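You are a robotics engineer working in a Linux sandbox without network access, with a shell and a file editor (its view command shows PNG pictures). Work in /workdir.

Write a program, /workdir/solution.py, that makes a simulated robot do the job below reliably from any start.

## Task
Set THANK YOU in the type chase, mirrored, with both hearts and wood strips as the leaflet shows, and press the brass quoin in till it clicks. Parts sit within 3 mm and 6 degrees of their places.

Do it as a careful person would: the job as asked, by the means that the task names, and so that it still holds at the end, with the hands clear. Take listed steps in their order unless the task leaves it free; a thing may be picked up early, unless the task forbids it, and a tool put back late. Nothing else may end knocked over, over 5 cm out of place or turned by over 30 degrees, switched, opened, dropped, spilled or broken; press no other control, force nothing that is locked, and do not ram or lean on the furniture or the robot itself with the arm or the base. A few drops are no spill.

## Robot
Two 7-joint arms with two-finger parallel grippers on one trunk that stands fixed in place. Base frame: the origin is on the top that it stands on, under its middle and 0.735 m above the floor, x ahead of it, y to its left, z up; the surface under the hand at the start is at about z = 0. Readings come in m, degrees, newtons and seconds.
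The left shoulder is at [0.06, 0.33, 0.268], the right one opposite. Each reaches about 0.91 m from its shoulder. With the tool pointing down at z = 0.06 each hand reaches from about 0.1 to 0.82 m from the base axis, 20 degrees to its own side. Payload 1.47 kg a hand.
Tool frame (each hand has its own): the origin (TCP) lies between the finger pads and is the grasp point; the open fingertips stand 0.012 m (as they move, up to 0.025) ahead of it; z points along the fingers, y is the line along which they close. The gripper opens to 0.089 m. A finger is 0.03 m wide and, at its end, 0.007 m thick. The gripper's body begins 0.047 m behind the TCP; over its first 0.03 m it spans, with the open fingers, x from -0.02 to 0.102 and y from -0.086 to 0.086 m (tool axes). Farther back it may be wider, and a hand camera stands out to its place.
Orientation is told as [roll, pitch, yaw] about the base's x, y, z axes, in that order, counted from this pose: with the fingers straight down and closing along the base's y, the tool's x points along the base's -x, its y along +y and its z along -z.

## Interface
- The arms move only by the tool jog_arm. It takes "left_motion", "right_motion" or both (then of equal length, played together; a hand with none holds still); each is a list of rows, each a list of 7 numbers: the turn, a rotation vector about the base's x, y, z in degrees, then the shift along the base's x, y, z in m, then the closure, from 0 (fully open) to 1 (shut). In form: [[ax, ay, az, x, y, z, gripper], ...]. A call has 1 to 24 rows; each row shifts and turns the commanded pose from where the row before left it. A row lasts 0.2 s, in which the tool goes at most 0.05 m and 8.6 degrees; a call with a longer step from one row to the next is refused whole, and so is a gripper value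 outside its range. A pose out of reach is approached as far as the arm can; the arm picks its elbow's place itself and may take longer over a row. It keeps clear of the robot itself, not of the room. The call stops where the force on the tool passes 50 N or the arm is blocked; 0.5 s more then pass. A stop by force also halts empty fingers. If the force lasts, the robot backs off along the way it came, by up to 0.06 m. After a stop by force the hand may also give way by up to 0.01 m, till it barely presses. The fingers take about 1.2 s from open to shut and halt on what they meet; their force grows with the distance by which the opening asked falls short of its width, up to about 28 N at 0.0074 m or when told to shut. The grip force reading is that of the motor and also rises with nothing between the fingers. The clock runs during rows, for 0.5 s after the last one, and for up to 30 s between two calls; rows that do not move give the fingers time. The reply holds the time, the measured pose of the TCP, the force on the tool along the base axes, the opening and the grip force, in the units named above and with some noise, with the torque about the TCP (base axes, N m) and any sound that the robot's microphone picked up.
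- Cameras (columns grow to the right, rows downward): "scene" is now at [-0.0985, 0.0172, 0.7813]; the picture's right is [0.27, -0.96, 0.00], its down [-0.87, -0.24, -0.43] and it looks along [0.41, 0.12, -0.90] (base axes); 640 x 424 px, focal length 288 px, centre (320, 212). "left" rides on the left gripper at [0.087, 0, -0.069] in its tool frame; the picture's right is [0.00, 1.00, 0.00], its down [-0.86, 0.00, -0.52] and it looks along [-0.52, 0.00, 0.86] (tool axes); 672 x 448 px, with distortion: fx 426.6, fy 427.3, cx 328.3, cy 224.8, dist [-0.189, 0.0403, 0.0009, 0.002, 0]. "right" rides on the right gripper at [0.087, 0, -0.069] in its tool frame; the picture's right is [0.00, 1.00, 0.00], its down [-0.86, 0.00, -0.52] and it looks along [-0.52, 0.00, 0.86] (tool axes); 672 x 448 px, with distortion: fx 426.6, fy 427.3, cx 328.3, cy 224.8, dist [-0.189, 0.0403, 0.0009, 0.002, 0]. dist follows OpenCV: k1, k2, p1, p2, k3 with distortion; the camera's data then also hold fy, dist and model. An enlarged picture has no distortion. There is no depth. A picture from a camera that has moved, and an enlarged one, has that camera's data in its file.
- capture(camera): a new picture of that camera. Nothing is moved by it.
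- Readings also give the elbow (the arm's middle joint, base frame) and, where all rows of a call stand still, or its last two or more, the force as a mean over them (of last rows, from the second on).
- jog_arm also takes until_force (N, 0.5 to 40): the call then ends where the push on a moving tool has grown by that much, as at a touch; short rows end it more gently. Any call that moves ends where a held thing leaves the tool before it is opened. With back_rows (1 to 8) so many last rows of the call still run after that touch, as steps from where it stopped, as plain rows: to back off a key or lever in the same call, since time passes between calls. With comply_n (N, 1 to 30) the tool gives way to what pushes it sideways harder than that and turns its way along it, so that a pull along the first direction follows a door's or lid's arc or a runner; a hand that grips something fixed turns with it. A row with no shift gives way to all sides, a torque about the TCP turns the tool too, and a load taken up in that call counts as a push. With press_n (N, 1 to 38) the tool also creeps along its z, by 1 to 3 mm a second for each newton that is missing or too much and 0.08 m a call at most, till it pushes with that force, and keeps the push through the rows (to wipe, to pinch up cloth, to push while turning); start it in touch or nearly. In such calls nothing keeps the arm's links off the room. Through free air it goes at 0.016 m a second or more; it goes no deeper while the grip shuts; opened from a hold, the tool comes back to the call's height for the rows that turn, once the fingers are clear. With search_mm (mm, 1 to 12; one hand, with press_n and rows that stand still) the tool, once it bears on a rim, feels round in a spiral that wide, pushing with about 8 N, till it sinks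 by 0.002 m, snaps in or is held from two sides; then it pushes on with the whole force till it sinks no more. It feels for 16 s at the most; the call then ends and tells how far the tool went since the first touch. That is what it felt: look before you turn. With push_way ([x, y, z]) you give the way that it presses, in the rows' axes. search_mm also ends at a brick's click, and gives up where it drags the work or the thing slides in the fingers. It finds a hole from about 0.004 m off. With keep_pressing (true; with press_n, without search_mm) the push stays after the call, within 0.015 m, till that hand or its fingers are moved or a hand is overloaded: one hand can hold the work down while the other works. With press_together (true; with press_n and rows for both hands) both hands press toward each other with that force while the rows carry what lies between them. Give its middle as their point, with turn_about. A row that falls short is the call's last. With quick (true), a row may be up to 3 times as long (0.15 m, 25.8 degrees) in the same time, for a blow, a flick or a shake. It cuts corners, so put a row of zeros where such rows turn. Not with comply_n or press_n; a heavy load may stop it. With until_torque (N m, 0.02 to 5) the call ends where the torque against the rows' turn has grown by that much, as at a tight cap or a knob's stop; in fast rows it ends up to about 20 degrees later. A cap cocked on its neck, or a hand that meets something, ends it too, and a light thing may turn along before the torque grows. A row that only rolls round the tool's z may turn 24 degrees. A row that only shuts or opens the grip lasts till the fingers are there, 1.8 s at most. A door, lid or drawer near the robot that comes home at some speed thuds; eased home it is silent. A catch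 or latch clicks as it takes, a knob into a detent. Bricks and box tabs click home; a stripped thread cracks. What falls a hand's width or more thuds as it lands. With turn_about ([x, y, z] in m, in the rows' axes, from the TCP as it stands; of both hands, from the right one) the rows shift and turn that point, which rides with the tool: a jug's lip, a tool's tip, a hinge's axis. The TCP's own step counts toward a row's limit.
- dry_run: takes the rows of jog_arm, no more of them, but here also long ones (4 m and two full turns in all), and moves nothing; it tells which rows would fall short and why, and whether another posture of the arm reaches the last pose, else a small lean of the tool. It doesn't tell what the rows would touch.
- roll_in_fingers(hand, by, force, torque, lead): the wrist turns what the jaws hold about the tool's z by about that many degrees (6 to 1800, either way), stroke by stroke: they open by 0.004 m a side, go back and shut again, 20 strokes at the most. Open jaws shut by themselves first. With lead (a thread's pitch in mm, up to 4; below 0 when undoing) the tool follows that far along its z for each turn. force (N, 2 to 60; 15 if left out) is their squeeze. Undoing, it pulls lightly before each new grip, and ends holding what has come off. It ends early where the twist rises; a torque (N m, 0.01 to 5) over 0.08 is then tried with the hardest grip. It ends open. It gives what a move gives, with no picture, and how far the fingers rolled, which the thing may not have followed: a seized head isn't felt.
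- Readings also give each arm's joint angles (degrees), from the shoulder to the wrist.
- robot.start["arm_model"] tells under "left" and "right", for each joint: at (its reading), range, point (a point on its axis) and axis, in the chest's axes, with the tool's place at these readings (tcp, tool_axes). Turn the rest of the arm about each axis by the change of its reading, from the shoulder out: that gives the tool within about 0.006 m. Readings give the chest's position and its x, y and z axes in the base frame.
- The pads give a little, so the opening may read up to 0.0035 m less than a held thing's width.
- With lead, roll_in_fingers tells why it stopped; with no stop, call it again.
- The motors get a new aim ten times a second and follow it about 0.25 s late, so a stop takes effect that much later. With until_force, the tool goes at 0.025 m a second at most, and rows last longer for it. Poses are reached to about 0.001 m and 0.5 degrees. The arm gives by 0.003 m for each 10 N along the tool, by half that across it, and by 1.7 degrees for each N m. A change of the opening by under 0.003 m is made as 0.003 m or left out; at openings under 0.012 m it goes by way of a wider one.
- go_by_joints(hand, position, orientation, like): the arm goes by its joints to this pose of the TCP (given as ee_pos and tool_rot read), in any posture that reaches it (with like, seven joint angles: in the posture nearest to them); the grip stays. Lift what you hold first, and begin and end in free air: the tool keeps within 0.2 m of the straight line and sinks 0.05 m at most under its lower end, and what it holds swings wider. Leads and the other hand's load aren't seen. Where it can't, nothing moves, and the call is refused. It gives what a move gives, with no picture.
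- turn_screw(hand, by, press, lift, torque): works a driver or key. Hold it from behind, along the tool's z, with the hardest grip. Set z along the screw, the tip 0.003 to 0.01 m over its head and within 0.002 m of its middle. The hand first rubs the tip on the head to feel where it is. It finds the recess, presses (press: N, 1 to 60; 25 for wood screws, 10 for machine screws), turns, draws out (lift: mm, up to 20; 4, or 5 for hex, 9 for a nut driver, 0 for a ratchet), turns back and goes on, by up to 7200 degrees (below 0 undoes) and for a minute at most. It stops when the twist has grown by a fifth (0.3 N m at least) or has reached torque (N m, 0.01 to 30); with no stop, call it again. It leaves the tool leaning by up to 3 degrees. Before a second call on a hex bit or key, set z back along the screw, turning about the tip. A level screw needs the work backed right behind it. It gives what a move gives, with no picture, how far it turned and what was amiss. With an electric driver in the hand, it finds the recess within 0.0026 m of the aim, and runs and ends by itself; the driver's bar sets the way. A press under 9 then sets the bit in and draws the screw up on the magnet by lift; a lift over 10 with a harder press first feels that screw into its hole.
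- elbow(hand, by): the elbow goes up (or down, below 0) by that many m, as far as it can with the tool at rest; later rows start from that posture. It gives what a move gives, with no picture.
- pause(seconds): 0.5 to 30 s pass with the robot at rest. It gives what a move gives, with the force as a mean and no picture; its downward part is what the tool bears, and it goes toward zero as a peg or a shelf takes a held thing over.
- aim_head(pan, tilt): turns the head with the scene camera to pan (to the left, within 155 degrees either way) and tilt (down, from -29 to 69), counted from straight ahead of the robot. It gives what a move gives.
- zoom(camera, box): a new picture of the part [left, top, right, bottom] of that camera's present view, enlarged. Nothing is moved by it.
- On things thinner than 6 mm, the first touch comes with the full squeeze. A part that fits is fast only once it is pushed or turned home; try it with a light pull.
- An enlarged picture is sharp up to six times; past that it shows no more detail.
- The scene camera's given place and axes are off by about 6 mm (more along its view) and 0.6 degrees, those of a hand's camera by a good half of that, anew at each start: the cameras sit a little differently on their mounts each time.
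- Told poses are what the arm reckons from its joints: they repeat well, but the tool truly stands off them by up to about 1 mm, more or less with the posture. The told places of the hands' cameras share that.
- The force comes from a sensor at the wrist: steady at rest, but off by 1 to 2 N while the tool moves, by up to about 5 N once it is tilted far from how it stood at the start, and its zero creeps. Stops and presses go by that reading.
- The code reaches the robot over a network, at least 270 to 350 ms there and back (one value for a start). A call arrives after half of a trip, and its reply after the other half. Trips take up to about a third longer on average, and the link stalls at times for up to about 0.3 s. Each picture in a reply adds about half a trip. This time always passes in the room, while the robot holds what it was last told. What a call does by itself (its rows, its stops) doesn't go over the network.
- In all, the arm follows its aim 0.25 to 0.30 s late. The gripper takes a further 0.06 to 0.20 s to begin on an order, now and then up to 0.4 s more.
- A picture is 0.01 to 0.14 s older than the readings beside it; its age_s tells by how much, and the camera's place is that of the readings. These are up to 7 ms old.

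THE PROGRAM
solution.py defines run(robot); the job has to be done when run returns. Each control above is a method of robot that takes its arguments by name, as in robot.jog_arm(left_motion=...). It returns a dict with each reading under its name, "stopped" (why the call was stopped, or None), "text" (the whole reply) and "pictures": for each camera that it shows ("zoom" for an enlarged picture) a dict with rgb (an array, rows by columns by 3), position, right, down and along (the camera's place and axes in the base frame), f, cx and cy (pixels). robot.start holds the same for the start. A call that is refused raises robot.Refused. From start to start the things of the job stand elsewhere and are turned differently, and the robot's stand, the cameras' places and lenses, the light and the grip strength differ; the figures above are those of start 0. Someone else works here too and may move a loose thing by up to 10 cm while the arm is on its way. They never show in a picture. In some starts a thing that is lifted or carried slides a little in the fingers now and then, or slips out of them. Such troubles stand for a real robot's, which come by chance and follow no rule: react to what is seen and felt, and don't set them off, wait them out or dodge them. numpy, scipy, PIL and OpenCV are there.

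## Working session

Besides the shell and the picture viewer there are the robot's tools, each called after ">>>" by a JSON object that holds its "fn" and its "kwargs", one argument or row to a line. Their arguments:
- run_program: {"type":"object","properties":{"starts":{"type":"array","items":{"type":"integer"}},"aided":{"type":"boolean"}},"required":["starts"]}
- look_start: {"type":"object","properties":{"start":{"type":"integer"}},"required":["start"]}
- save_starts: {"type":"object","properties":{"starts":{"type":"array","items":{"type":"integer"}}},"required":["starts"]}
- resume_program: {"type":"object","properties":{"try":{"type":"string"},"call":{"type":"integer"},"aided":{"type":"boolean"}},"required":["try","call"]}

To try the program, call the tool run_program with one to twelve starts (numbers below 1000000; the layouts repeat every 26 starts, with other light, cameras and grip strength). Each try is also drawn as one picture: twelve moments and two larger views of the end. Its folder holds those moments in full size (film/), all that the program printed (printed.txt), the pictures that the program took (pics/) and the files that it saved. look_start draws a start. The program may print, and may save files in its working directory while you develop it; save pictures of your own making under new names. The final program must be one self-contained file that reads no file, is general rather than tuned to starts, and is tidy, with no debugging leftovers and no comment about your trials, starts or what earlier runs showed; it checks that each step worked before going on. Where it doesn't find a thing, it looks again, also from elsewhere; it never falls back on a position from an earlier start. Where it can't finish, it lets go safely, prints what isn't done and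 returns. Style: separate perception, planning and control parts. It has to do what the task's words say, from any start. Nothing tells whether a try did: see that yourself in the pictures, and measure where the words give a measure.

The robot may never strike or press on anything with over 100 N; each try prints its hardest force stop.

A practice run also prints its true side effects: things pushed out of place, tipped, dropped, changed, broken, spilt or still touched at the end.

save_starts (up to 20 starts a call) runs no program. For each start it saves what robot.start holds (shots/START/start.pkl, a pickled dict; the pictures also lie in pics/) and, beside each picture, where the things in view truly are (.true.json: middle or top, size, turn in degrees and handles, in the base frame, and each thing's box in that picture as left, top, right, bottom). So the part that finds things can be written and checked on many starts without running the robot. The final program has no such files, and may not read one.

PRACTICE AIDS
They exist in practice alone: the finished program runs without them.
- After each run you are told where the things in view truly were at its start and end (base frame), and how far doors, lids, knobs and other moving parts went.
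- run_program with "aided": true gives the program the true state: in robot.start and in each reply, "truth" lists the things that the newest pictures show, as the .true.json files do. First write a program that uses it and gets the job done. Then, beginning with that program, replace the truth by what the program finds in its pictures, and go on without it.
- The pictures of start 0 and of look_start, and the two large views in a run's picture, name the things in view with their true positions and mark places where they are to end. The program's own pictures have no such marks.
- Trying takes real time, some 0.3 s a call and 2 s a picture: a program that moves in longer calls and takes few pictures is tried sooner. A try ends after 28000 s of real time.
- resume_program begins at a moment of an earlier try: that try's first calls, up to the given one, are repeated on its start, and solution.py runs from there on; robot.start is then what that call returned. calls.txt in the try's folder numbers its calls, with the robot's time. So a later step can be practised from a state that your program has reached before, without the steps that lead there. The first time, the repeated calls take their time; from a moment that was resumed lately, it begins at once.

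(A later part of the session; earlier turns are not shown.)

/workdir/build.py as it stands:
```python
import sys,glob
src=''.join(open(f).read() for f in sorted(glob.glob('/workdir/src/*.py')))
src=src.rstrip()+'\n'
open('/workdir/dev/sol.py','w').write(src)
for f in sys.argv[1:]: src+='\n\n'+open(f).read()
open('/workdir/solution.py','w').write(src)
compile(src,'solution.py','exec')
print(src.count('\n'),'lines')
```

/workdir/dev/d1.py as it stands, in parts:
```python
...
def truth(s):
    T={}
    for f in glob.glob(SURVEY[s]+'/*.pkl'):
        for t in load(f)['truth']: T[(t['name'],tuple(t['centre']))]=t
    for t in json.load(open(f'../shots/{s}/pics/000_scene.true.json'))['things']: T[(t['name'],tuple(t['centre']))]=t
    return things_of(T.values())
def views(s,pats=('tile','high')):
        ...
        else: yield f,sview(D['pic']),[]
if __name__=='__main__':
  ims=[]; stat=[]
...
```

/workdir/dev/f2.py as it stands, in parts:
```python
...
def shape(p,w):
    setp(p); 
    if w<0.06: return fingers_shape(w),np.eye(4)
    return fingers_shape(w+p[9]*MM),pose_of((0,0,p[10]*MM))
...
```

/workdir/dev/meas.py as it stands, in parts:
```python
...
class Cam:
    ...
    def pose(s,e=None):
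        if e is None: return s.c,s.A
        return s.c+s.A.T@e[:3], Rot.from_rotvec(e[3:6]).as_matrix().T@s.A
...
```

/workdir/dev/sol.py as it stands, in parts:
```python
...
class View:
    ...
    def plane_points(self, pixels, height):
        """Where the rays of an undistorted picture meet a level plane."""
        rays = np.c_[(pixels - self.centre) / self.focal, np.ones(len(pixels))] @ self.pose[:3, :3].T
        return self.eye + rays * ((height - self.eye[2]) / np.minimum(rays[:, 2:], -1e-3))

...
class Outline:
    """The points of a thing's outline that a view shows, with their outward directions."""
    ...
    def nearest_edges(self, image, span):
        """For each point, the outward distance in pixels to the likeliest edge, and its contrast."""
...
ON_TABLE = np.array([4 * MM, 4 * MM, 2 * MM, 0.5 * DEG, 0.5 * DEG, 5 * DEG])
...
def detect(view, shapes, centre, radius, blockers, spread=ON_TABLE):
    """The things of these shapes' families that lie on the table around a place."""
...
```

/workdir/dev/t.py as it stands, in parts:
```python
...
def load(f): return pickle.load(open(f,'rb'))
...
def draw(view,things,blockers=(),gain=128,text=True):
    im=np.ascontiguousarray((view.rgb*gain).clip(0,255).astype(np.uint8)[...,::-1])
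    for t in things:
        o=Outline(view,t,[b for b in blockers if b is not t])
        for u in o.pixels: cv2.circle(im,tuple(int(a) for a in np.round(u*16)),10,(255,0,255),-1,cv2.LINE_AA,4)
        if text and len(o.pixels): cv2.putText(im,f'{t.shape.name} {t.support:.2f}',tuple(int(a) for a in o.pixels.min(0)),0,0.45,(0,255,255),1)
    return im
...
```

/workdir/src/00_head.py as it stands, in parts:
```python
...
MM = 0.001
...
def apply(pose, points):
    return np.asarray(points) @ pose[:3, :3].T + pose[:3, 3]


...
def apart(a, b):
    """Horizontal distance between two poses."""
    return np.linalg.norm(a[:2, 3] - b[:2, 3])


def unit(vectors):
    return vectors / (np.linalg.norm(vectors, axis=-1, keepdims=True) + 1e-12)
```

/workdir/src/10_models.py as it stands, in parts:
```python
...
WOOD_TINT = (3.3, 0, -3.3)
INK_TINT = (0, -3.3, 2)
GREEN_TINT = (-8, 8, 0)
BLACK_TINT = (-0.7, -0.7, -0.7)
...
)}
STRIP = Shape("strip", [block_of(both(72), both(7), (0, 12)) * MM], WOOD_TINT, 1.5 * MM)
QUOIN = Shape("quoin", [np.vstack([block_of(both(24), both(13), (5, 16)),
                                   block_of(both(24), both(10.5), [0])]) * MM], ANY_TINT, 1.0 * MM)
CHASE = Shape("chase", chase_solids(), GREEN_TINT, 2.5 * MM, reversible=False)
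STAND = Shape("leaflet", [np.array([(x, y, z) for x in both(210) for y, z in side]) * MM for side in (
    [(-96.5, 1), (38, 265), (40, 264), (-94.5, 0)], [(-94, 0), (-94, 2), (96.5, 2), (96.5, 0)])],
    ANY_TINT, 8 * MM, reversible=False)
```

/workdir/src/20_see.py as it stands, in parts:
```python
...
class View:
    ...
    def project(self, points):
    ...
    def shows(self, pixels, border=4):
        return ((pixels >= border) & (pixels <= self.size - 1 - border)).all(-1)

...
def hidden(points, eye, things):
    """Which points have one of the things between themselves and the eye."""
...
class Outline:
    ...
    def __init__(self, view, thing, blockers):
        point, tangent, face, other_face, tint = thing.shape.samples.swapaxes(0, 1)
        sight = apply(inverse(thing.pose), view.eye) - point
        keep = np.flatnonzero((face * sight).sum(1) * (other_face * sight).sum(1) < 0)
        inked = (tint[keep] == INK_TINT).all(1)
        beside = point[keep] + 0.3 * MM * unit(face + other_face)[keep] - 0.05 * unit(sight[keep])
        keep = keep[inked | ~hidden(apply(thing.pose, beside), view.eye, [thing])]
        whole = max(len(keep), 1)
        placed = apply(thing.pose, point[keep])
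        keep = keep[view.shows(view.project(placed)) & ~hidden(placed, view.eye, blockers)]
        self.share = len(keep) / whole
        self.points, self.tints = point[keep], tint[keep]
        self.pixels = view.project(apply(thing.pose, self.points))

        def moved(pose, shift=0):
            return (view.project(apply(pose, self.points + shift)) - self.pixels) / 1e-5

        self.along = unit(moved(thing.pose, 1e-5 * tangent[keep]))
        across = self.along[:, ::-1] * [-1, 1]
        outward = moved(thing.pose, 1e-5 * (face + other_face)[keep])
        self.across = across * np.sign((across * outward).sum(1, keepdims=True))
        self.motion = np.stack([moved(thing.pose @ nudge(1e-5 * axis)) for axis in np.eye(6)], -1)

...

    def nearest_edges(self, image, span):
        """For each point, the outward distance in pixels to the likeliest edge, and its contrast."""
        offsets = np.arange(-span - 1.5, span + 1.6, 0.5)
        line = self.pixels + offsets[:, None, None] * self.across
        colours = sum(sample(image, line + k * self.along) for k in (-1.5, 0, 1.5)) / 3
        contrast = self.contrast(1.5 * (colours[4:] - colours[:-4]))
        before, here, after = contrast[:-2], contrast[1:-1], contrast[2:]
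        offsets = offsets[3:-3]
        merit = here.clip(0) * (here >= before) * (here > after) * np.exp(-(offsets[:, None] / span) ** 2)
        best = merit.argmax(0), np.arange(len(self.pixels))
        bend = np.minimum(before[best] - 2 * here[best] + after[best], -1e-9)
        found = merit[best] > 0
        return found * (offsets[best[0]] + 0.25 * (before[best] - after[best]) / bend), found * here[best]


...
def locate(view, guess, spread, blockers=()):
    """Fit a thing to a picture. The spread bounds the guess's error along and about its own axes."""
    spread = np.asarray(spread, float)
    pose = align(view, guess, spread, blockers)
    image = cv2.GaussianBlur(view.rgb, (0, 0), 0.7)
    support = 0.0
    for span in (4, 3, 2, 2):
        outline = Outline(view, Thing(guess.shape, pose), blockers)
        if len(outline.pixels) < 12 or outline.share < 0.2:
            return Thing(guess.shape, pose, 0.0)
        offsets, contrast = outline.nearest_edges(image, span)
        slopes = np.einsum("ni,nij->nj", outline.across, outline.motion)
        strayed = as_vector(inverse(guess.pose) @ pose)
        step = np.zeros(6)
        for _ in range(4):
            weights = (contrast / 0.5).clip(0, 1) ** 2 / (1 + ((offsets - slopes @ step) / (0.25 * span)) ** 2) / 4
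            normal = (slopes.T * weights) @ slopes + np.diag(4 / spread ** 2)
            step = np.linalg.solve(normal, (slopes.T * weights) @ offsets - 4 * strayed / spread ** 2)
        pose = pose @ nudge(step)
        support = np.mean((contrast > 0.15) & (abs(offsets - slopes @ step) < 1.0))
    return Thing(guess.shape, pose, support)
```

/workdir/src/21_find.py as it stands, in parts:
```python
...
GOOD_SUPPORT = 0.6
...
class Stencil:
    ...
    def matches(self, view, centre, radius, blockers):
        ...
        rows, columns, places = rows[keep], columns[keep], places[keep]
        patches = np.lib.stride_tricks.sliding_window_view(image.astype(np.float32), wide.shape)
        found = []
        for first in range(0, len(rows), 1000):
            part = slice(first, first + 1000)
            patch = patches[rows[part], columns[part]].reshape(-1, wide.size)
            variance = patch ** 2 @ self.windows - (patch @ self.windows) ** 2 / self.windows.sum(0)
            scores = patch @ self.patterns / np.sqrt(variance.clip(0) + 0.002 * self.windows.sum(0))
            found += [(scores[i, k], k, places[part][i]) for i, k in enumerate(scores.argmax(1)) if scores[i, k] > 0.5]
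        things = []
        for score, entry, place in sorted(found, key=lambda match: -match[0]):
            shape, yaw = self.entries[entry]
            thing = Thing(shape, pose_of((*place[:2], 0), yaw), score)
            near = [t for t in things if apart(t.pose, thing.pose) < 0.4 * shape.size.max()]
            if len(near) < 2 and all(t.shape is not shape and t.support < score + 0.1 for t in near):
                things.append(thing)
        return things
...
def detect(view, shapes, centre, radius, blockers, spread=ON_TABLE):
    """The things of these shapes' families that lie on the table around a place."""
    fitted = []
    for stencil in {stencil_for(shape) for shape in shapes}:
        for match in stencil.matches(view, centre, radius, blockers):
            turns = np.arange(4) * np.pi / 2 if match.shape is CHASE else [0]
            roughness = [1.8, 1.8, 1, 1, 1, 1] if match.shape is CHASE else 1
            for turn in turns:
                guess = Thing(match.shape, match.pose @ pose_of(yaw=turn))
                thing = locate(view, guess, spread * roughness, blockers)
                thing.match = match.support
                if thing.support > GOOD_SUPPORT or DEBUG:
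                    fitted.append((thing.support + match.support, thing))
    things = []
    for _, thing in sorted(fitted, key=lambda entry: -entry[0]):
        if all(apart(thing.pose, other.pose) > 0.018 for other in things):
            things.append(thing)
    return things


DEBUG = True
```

View /workdir/pics/a.png

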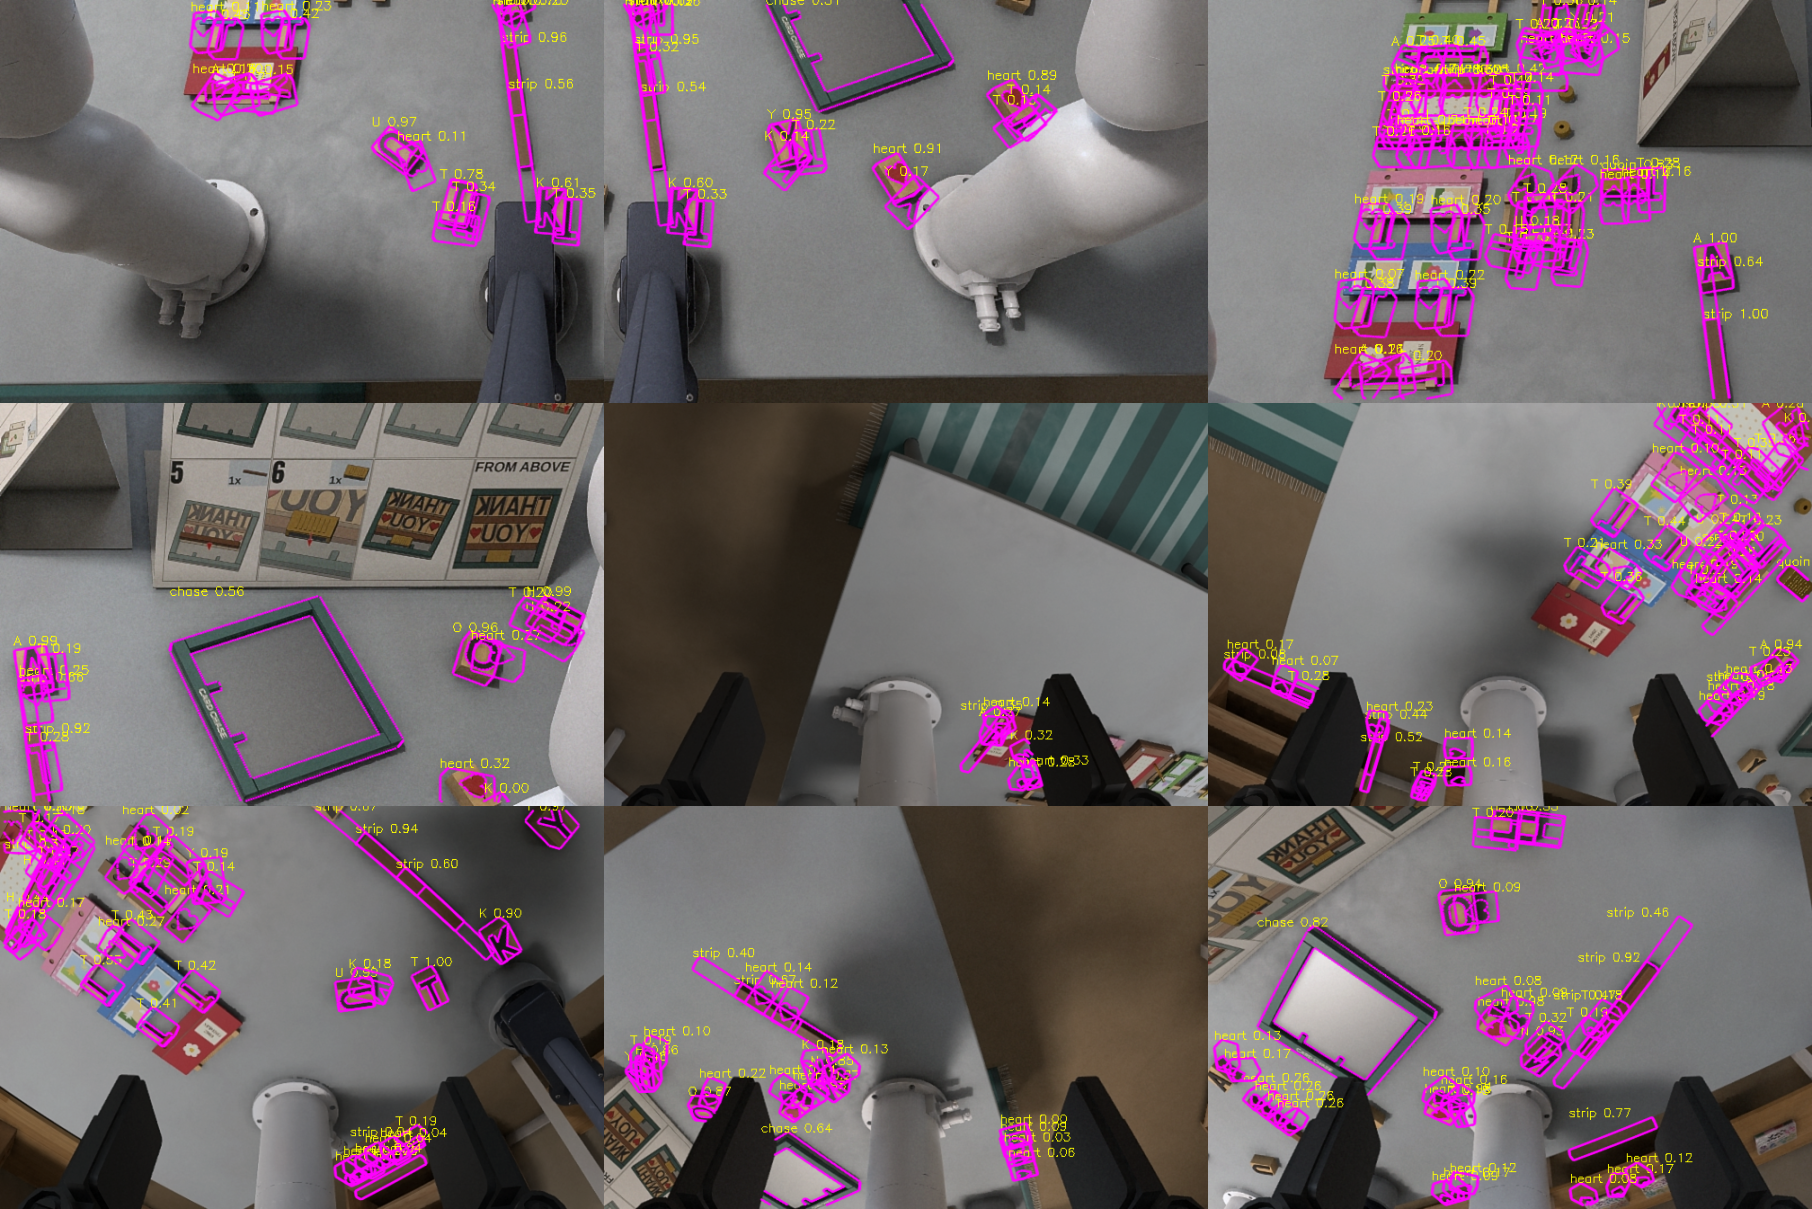

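```bash
cd /workdir/dev && cat > d2.py <<'EOF'
from d1 import *
def crop(v,t,bl,k=None):
    o=Outline(v,t,bl); lo=(o.pixels.min(0)-8).clip(0).astype(int); hi=(o.pixels.max(0)+8).astype(int)
    im=np.ascontiguousarray((v.rgb*140).clip(0,255).astype(np.uint8)[lo[1]:hi[1],lo[0]:hi[0],::-1]); k=min(600/im.shape[1],500/im.shape[0])
    im=cv2.resize(im,None,fx=k,fy=k,interpolation=cv2.INTER_CUBIC); off,c=o.nearest_edges(cv2.GaussianBlur(v.rgb,(0,0),.7),2)
    for u,a,b in zip(o.pixels,off,c): cv2.circle(im,tuple(int(x) for x in np.round(((u-lo+.5)*k-.5)*16)),18,(0,255,0) if b>.15 and abs(a)<1 else (0,0,255),-1,cv2.LINE_AA,4)
    out=np.zeros((500,600,3),np.uint8); out[:im.shape[0],:im.shape[1]]=im[:500,:600]; cv2.putText(out,f'{t.shape.name} {t.support:.2f}',(5,20),0,.6,(0,255,255)); return out
def grid(ims,cols=3):
    while len(ims)%cols: ims.append(ims[0]*0)
    cv2.imwrite('../pics/a.png',np.vstack([np.hstack(ims[i:i+cols]) for i in range(0,len(ims),cols)]))
if __name__=='__main__':
  ims=[]
  for f,v,bl in views(1,('004_','013_','010_','011_')):
    c=v.plane_points(v.size[None]/2,0)[0]
    for t in detect(v,[CHASE,STRIP],c,.42,bl,ON_TABLE*[1,1,2,1,1,1]):
        if t.match>.8: ims.append(crop(v,t,bl))
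  grid(ims[:6])
EOF
python3 d2.py
```

```text
(no output)
```

View /workdir/pics/a.png

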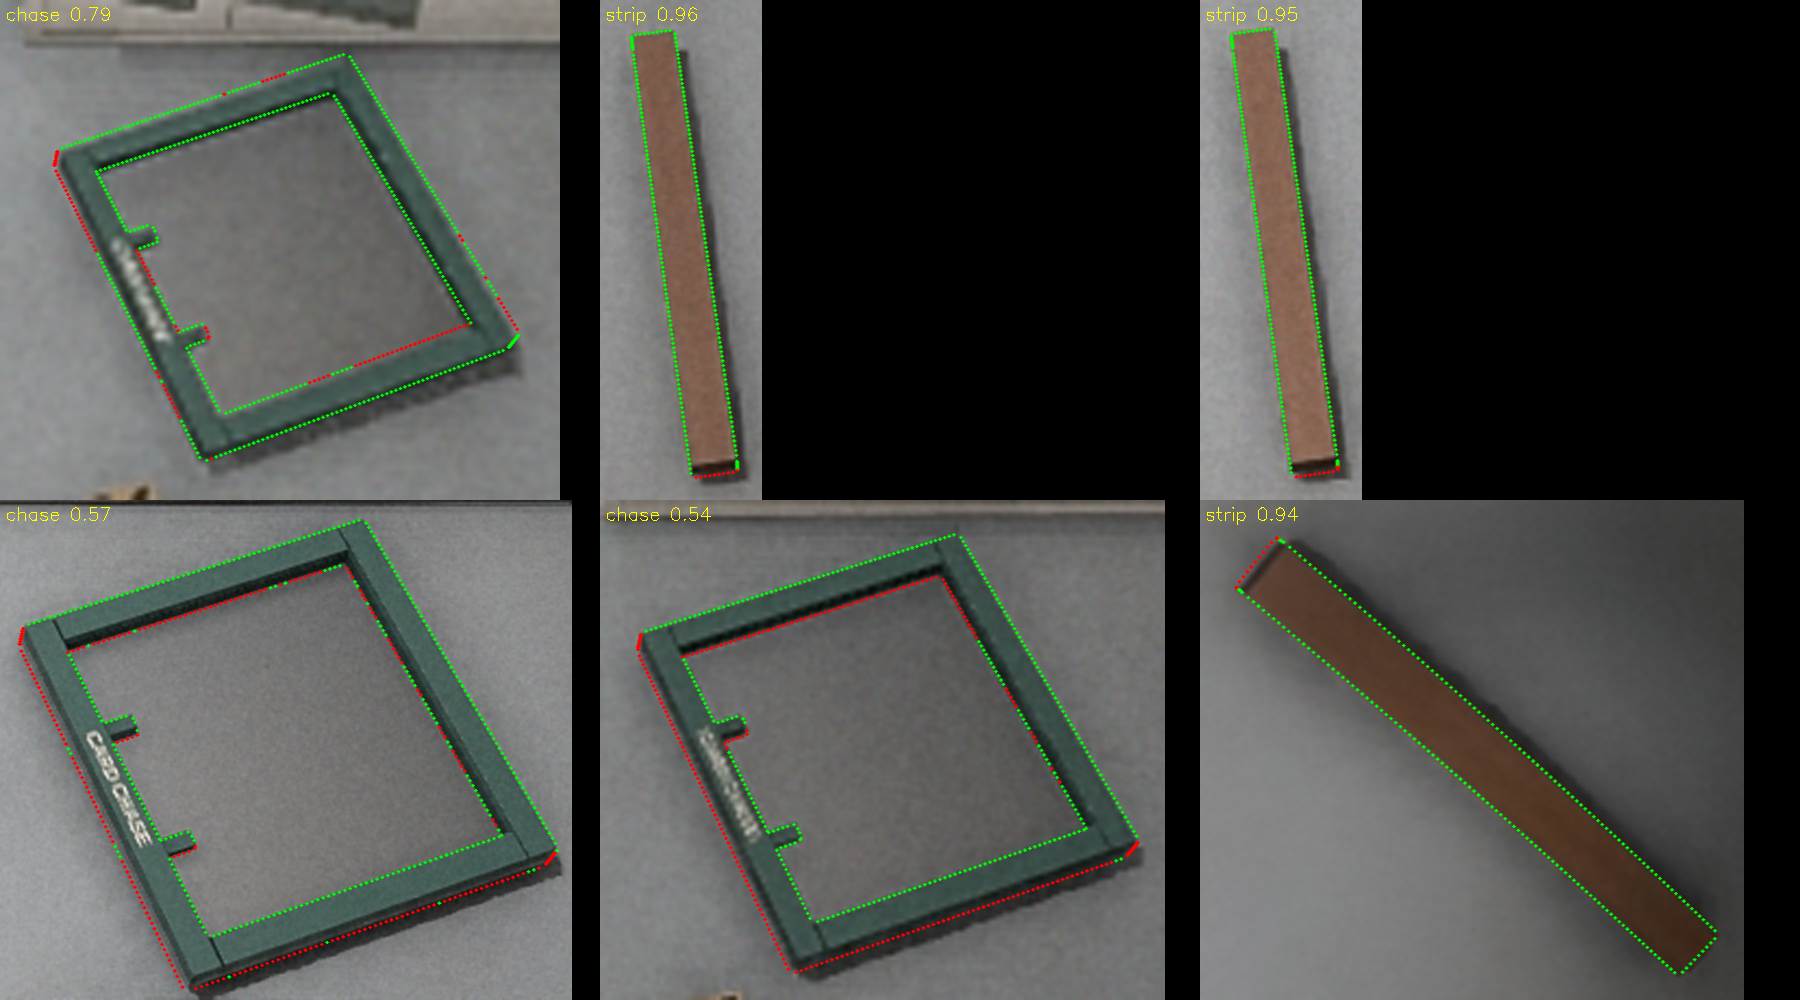

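```bash
cd /workdir && python3 - <<'EOF'
s=open('src/10_models.py').read()
s=s.replace("GREEN_TINT = (-8, 8, 0)","BROWN_TINT = (2.0, -0.4, -2.8)\nGREEN_TINT = (-5.5, 4.2, -0.3)").replace("* MM], WOOD_TINT, 1.5 * MM)\nQUOIN","* MM], BROWN_TINT, 1.5 * MM)\nQUOIN")
open('src/10_models.py','w').write(s)
s=open('src/21_find.py').read()
s=s.replace("if scores[i, k] > 0.5]","if scores[i, k] > 0.66]")
s=s.replace("if thing.support > GOOD_SUPPORT or DEBUG:","if thing.support > GOOD_SUPPORT or DEBUG:")
s=s.replace("apart(thing.pose, other.pose) > 0.018 for","apart(thing.pose, other.pose) > 0.02 for")
open('src/21_find.py','w').write(s)
EOF
python3 build.py; cd dev; cat > d3.py <<'EOF'
import pickle,numpy as np
st=pickle.load(open('stat.pkl','rb'))
for k in('block','strip','quoin','chase'):
    S=[s for s in st if s[0]==k or (k=='block' and s[0] not in('strip','quoin','chase'))]
    g=np.array([s[2:4] for s in S if s[1]]); print(k,len(g),'sup',np.percentile(g[:,0],[0,2,10,50]).round(2),'match',np.percentile(g[:,1],[0,2,10,50]).round(2))
    print('   worst good',[(s[0],round(s[2],2),round(float(s[3]),2),s[4],s[5][-9:]) for s in sorted([s for s in S if s[1]],key=lambda s:s[2]+s[3])[:4]])
    print('   bad',[(s[0],round(float(s[2]),2),round(float(s[3]),2),s[4],s[5][-12:]) for s in sorted([s for s in S if not s[1]],key=lambda s:-s[2]-s[3])[:7]])
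EOF
time python3 d1.py 0 1 3 5 8 10 12 14 17 20 22 24 25; python3 d3.py | sed 's/np.float64//g'
```

```text
680 lines
block 438 sup [0.74 0.79 0.87 0.97] match [0.67 0.71 0.8  0.86]
   worst good [('heart', (0.77), 0.69, 22, 'highright'), ('Y', (0.75), 0.78, 24, 'highright'), ('H', (0.81), 0.73, 0, 'highright'), ('T', (0.8), 0.76, 25, 'highright')]
   bad [('T', 0.56, 0.67, 17, '009_highleft'), ('T', 0.41, 0.69, 22, 't22/003_tile'), ('heart', 0.32, 0.78, 1, 'rt1/004_tile'), ('heart', 0.39, 0.7, 5, '009_highleft'), ('T', 0.36, 0.71, 1, 'rt1/003_tile'), ('T', 0.4, 0.67, 14, 't14/003_tile'), ('T', 0.35, 0.69, 0, 'rt0/003_tile')]
strip 78 sup [0.47 0.54 0.68 0.96] match [0.68 0.68 0.74 0.91]
   worst good [('strip', (0.54), 0.73, 22, '/002_tile'), ('strip', (0.47), 0.87, 1, '/002_tile'), ('strip', (0.58), 0.85, 1, '/001_tile'), ('strip', (0.54), 0.9, 22, '/001_tile')]
   bad [('strip', 0.8, 0.76, 0, '007_highleft'), ('strip', 0.71, 0.8, 20, '009_highleft'), ('strip', 0.7, 0.79, 22, '009_highleft'), ('strip', 0.72, 0.74, 8, '13_highright'), ('strip', 0.69, 0.76, 24, 't24/003_tile'), ('strip', 0.7, 0.74, 24, 't24/004_tile'), ('strip', 0.65, 0.78, 0, '11_highright')]
quoin 47 sup [0.58 0.66 0.69 0.87] match [0.78 0.8  0.86 0.94]
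   worst good [('quoin', (0.58), 0.8, 1, '_highleft'), ('quoin', (0.66), 0.85, 24, 'highright'), ('quoin', (0.72), 0.81, 14, '_highleft'), ('quoin', (0.67), 0.92, 8, '/004_tile')]
   bad [('quoin', 0.54, 0.77, 3, '13_highright'), ('quoin', 0.51, 0.77, 3, '007_highleft'), ('quoin', 0.54, 0.7, 8, '007_highleft'), ('quoin', 0.45, 0.75, 20, 't20/002_tile'), ('quoin', 0.41, 0.79, 0, '007_highleft'), ('quoin', 0.53, 0.66, 12, 't12/001_tile'), ('quoin', 0.47, 0.72, 17, 't17/004_tile')]
chase 37 sup [0.65 0.68 0.72 0.83] match [0.66 0.66 0.68 0.79]
   worst good [('chase', (0.69), 0.68, 24, 'highright'), ('chase', (0.69), 0.68, 25, '/002_tile'), ('chase', (0.74), 0.68, 24, '/002_tile'), ('chase', (0.7), 0.73, 25, 'highright')]
   bad []
real	1m29.922s
user	2m27.047s
sys	0m1.854s
```

```bash
cd /workdir/dev && cat > d4.py <<'EOF'
from d2 import *
ims=[]
for s,p in[(1,'002_'),(22,'001_'),(22,'002_'),(0,'007_'),(20,'009_'),(22,'009_'),(8,'013_'),(24,'003_')]:
  TR=truth(s); st=[t for t in TR if t.shape is STAND]
  for f,v,bl in views(s,(p,)):
    c=v.plane_points(v.size[None]/2,0)[0]
    for t in detect(v,[STRIP],c,.42,bl+st,ON_TABLE*[1,1,2,1,1,1]):
        ok=any(u.shape is STRIP and apart(u.pose,t.pose)<.025 for u in TR)
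        if (ok and t.support<.7) or (not ok and t.support>.6): im=crop(v,t,bl); cv2.putText(im,f'{s} {p} {ok} {t.pose[:2,3].round(2)}',(5,45),0,.6,(0,255,255)); ims.append(cv2.resize(im,None,fx=.7,fy=.7))
grid(ims[:12],4)
EOF
python3 d4.py
```

```text
(no output)
```

View /workdir/pics/a.png

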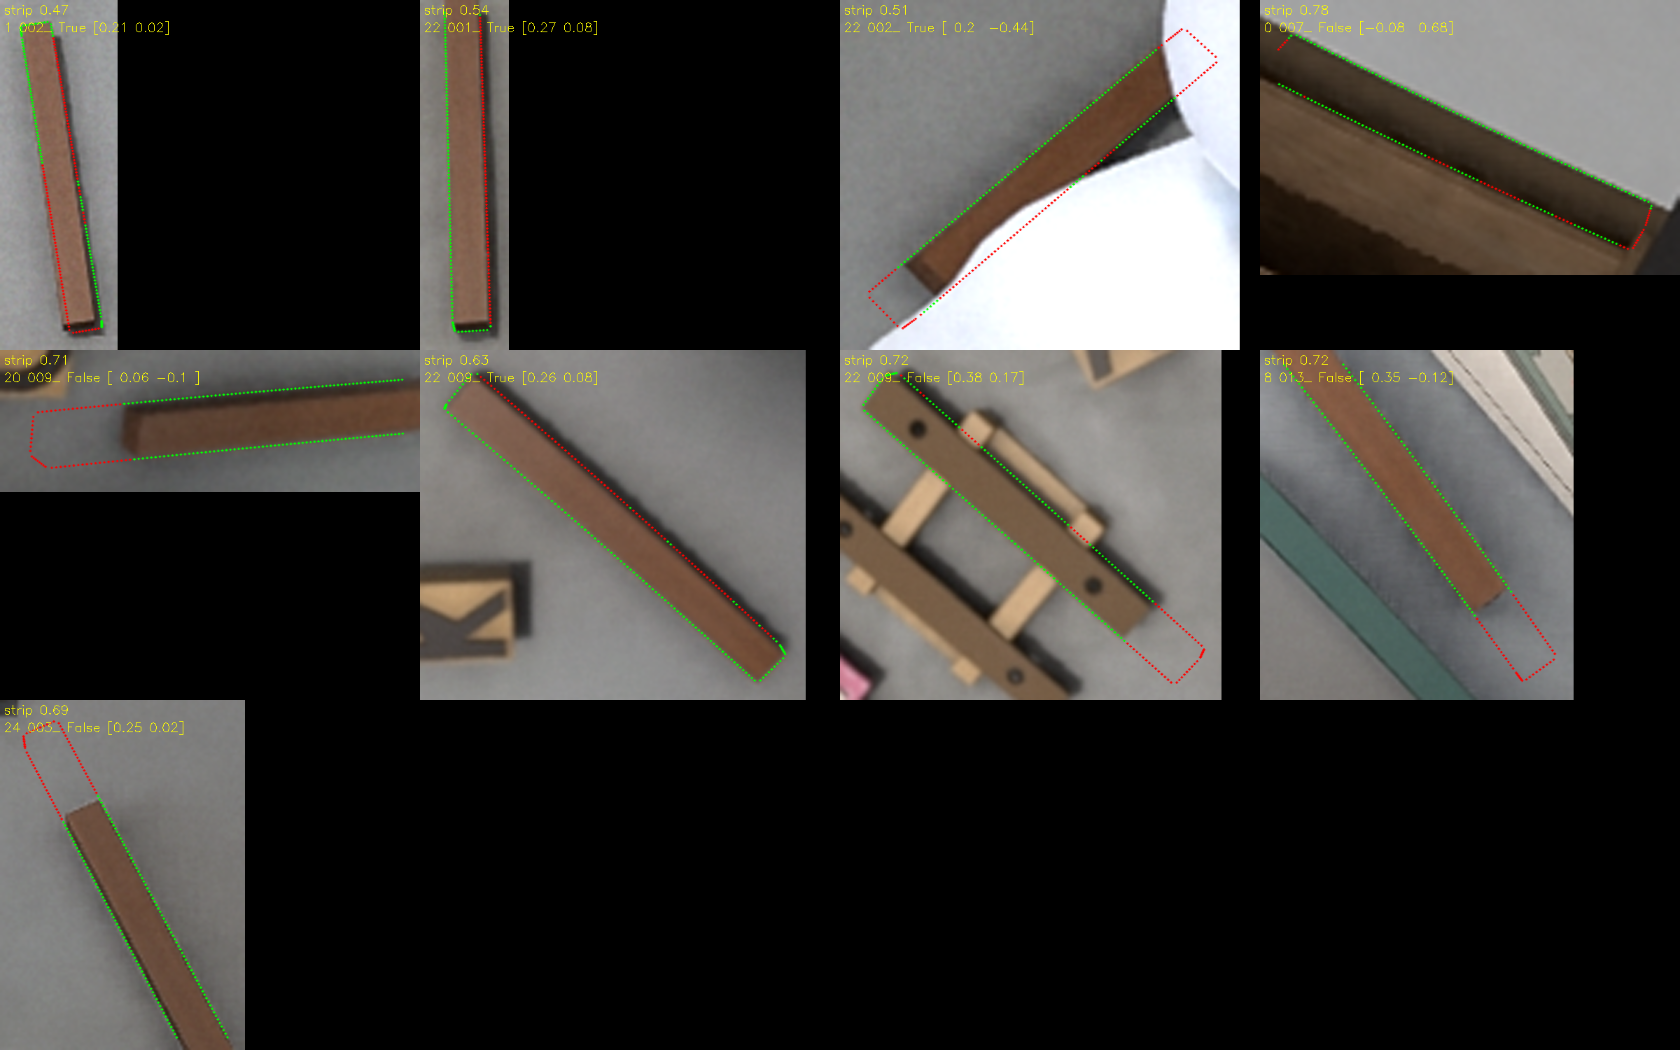

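```bash
cd /workdir && python3 - <<'EOF'
s=open('src/10_models.py').read()
s=s.replace("BROWN_TINT = (2.0, -0.4, -2.8)\nGREEN_TINT = (-5.5, 4.2, -0.3)","GREEN_TINT = (-8, 7.6, 0)").replace("BROWN_TINT","WOOD_TINT")
open('src/10_models.py','w').write(s)
s=open('src/20_see.py').read()
a=s.index("        keep = np.flatnonzero((face * sight)"); b=s.index("        self.pixels = view.project(apply(thing.pose, self.points))")
s=s[:a]+'''        shown, other_shown = (face * sight).sum(1) > 0, (other_face * sight).sum(1) > 0
        inked = (tint == INK_TINT).all(1)
        on_top = (shown & (face[:, 2] > 0.99)) | (other_shown & (other_face[:, 2] > 0.99))
        crease = on_top & shown & other_shown & ~inked
        keep = np.flatnonzero((shown != other_shown) | crease)
        outward = unit(face + other_face) * np.where(crease[:, None], [1, 1, 0], 1)
        beside = point + 0.3 * MM * unit(face + other_face) - 0.05 * unit(sight) * ~crease[:, None]
        keep = keep[inked[keep] | ~hidden(apply(thing.pose, beside[keep]), view.eye, [thing])]
        whole = max(len(keep), 1)
        placed = apply(thing.pose, point[keep])
        keep = keep[view.shows(view.project(placed)) & ~hidden(placed, view.eye, blockers)]
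        self.share = len(keep) / whole
        self.points, self.tints = point[keep], tint[keep]
        self.crease, self.on_side = crease[keep], ~(on_top | inked)[keep]
'''+s[b:]
s=s.replace("moved(thing.pose, 1e-5 * (face + other_face)[keep])","moved(thing.pose, 1e-5 * outward[keep])")
s=s.replace('''    def nearest_edges(self''','''    def support(self, confirmed):
        """The share that is confirmed. A side face shows by its foot or, if it is dark, by its top."""
        sides = min(confirmed[self.crease | self.on_side].sum(), self.on_side.sum())
        return (confirmed[~(self.crease | self.on_side)].sum() + sides) / max((~self.crease).sum(), 1)

    def nearest_edges(self''')
s=s.replace("support = np.mean((contrast > 0.15) & (abs(offsets - slopes @ step) < 1.0))","support = outline.support((contrast > 0.15) & (abs(offsets - slopes @ step) < 1.0))")
open('src/20_see.py','w').write(s)
EOF
python3 build.py; cd dev;  python3 d1.py 0 1 3 5 8 10 12 14 17 20 22 24 25; python3 d3.py | sed 's/np.float64//g'
```

```text
689 lines
block 438 sup [0.76 0.84 0.91 0.99] match [0.67 0.71 0.8  0.86]
   worst good [('N', (0.76), 0.79, 20, '_highleft'), ('H', (0.83), 0.73, 0, 'highright'), ('H', (0.87), 0.69, 5, '_highleft'), ('N', (0.83), 0.74, 3, 'highright')]
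   bad [('T', 0.62, 0.67, 17, '009_highleft'), ('heart', 0.45, 0.75, 5, '009_highleft'), ('heart', 0.35, 0.78, 1, 'rt1/004_tile'), ('heart', 0.42, 0.7, 5, '009_highleft'), ('T', 0.41, 0.69, 22, 't22/003_tile'), ('heart', 0.37, 0.72, 20, 't20/003_tile'), ('T', 0.4, 0.68, 14, '006_highleft')]
strip 78 sup [0.58 0.61 0.88 0.98] match [0.68 0.68 0.74 0.91]
   worst good [('strip', (0.6), 0.7, 24, 'highright'), ('strip', (0.62), 0.75, 20, 'highright'), ('strip', (0.69), 0.73, 22, '/002_tile'), ('strip', (0.58), 0.94, 22, 'highright')]
   bad [('strip', 0.85, 0.74, 8, '13_highright'), ('strip', 0.91, 0.68, 8, '10_highright'), ('strip', 0.69, 0.8, 20, '009_highleft'), ('strip', 0.67, 0.78, 0, '11_highright'), ('strip', 0.56, 0.89, 24, '11_highright'), ('strip', 0.7, 0.74, 24, 't24/004_tile'), ('strip', 0.63, 0.76, 24, 't24/003_tile')]
quoin 47 sup [0.73 0.82 0.95 1.  ] match [0.78 0.8  0.86 0.94]
   worst good [('quoin', (0.83), 0.8, 1, '_highleft'), ('quoin', (0.73), 0.98, 20, '_highleft'), ('quoin', (0.95), 0.81, 14, '_highleft'), ('quoin', (1.0), 0.78, 5, '_highleft')]
   bad [('quoin', 0.95, 0.66, 12, 't12/001_tile'), ('quoin', 0.62, 0.77, 3, '13_highright'), ('quoin', 0.69, 0.7, 8, '007_highleft'), ('quoin', 0.6, 0.73, 17, '007_highleft'), ('quoin', 0.51, 0.77, 3, '007_highleft'), ('quoin', 0.59, 0.66, 8, '007_highleft'), ('quoin', 0.44, 0.79, 0, '007_highleft')]
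chase 35 sup [0.88 0.9  0.94 1.  ] match [0.66 0.66 0.68 0.79]
   worst good [('chase', (0.88), 0.73, 25, 'highright'), ('chase', (0.97), 0.67, 24, 'highright'), ('chase', (0.92), 0.72, 20, '_highleft'), ('chase', (0.95), 0.71, 10, 'highright')]
   bad [('chase', 0.69, 0.78, 14, '10_highright'), ('chase', 0.72, 0.68, 24, '10_highright')]
```

```bash
cd /workdir/dev && cat > d4.py <<'EOF'
from d2 import *
ims=[]
for s,p,sh in[(22,'highright',STRIP),(24,'011_',STRIP),(20,'highright',STRIP),(14,'010_',CHASE),(24,'010_',CHASE),(20,'highleft',QUOIN),(12,'001_',QUOIN)]:
  TR=truth(s); st=[t for t in TR if t.shape is STAND]
  for f,v,bl in views(s,(p,)):
    c=v.plane_points(v.size[None]/2,0)[0]
    for t in detect(v,[sh],c,.42,bl+st,ON_TABLE*[1,1,1.5,1,1,1]):
        ok=any(u.shape is sh and apart(u.pose,t.pose)<.025 for u in TR)
        if (ok and t.support<.8) or (not ok and t.support>.5): im=crop(v,t,bl); cv2.putText(im,f'{s} {f[-17:-4]} {ok} {t.pose[:2,3].round(2)}',(5,45),0,.6,(0,255,255)); ims.append(cv2.resize(im,None,fx=.7,fy=.7))
grid(ims[:12],4)
EOF
python3 d4.py
```

```text
(no output)
```

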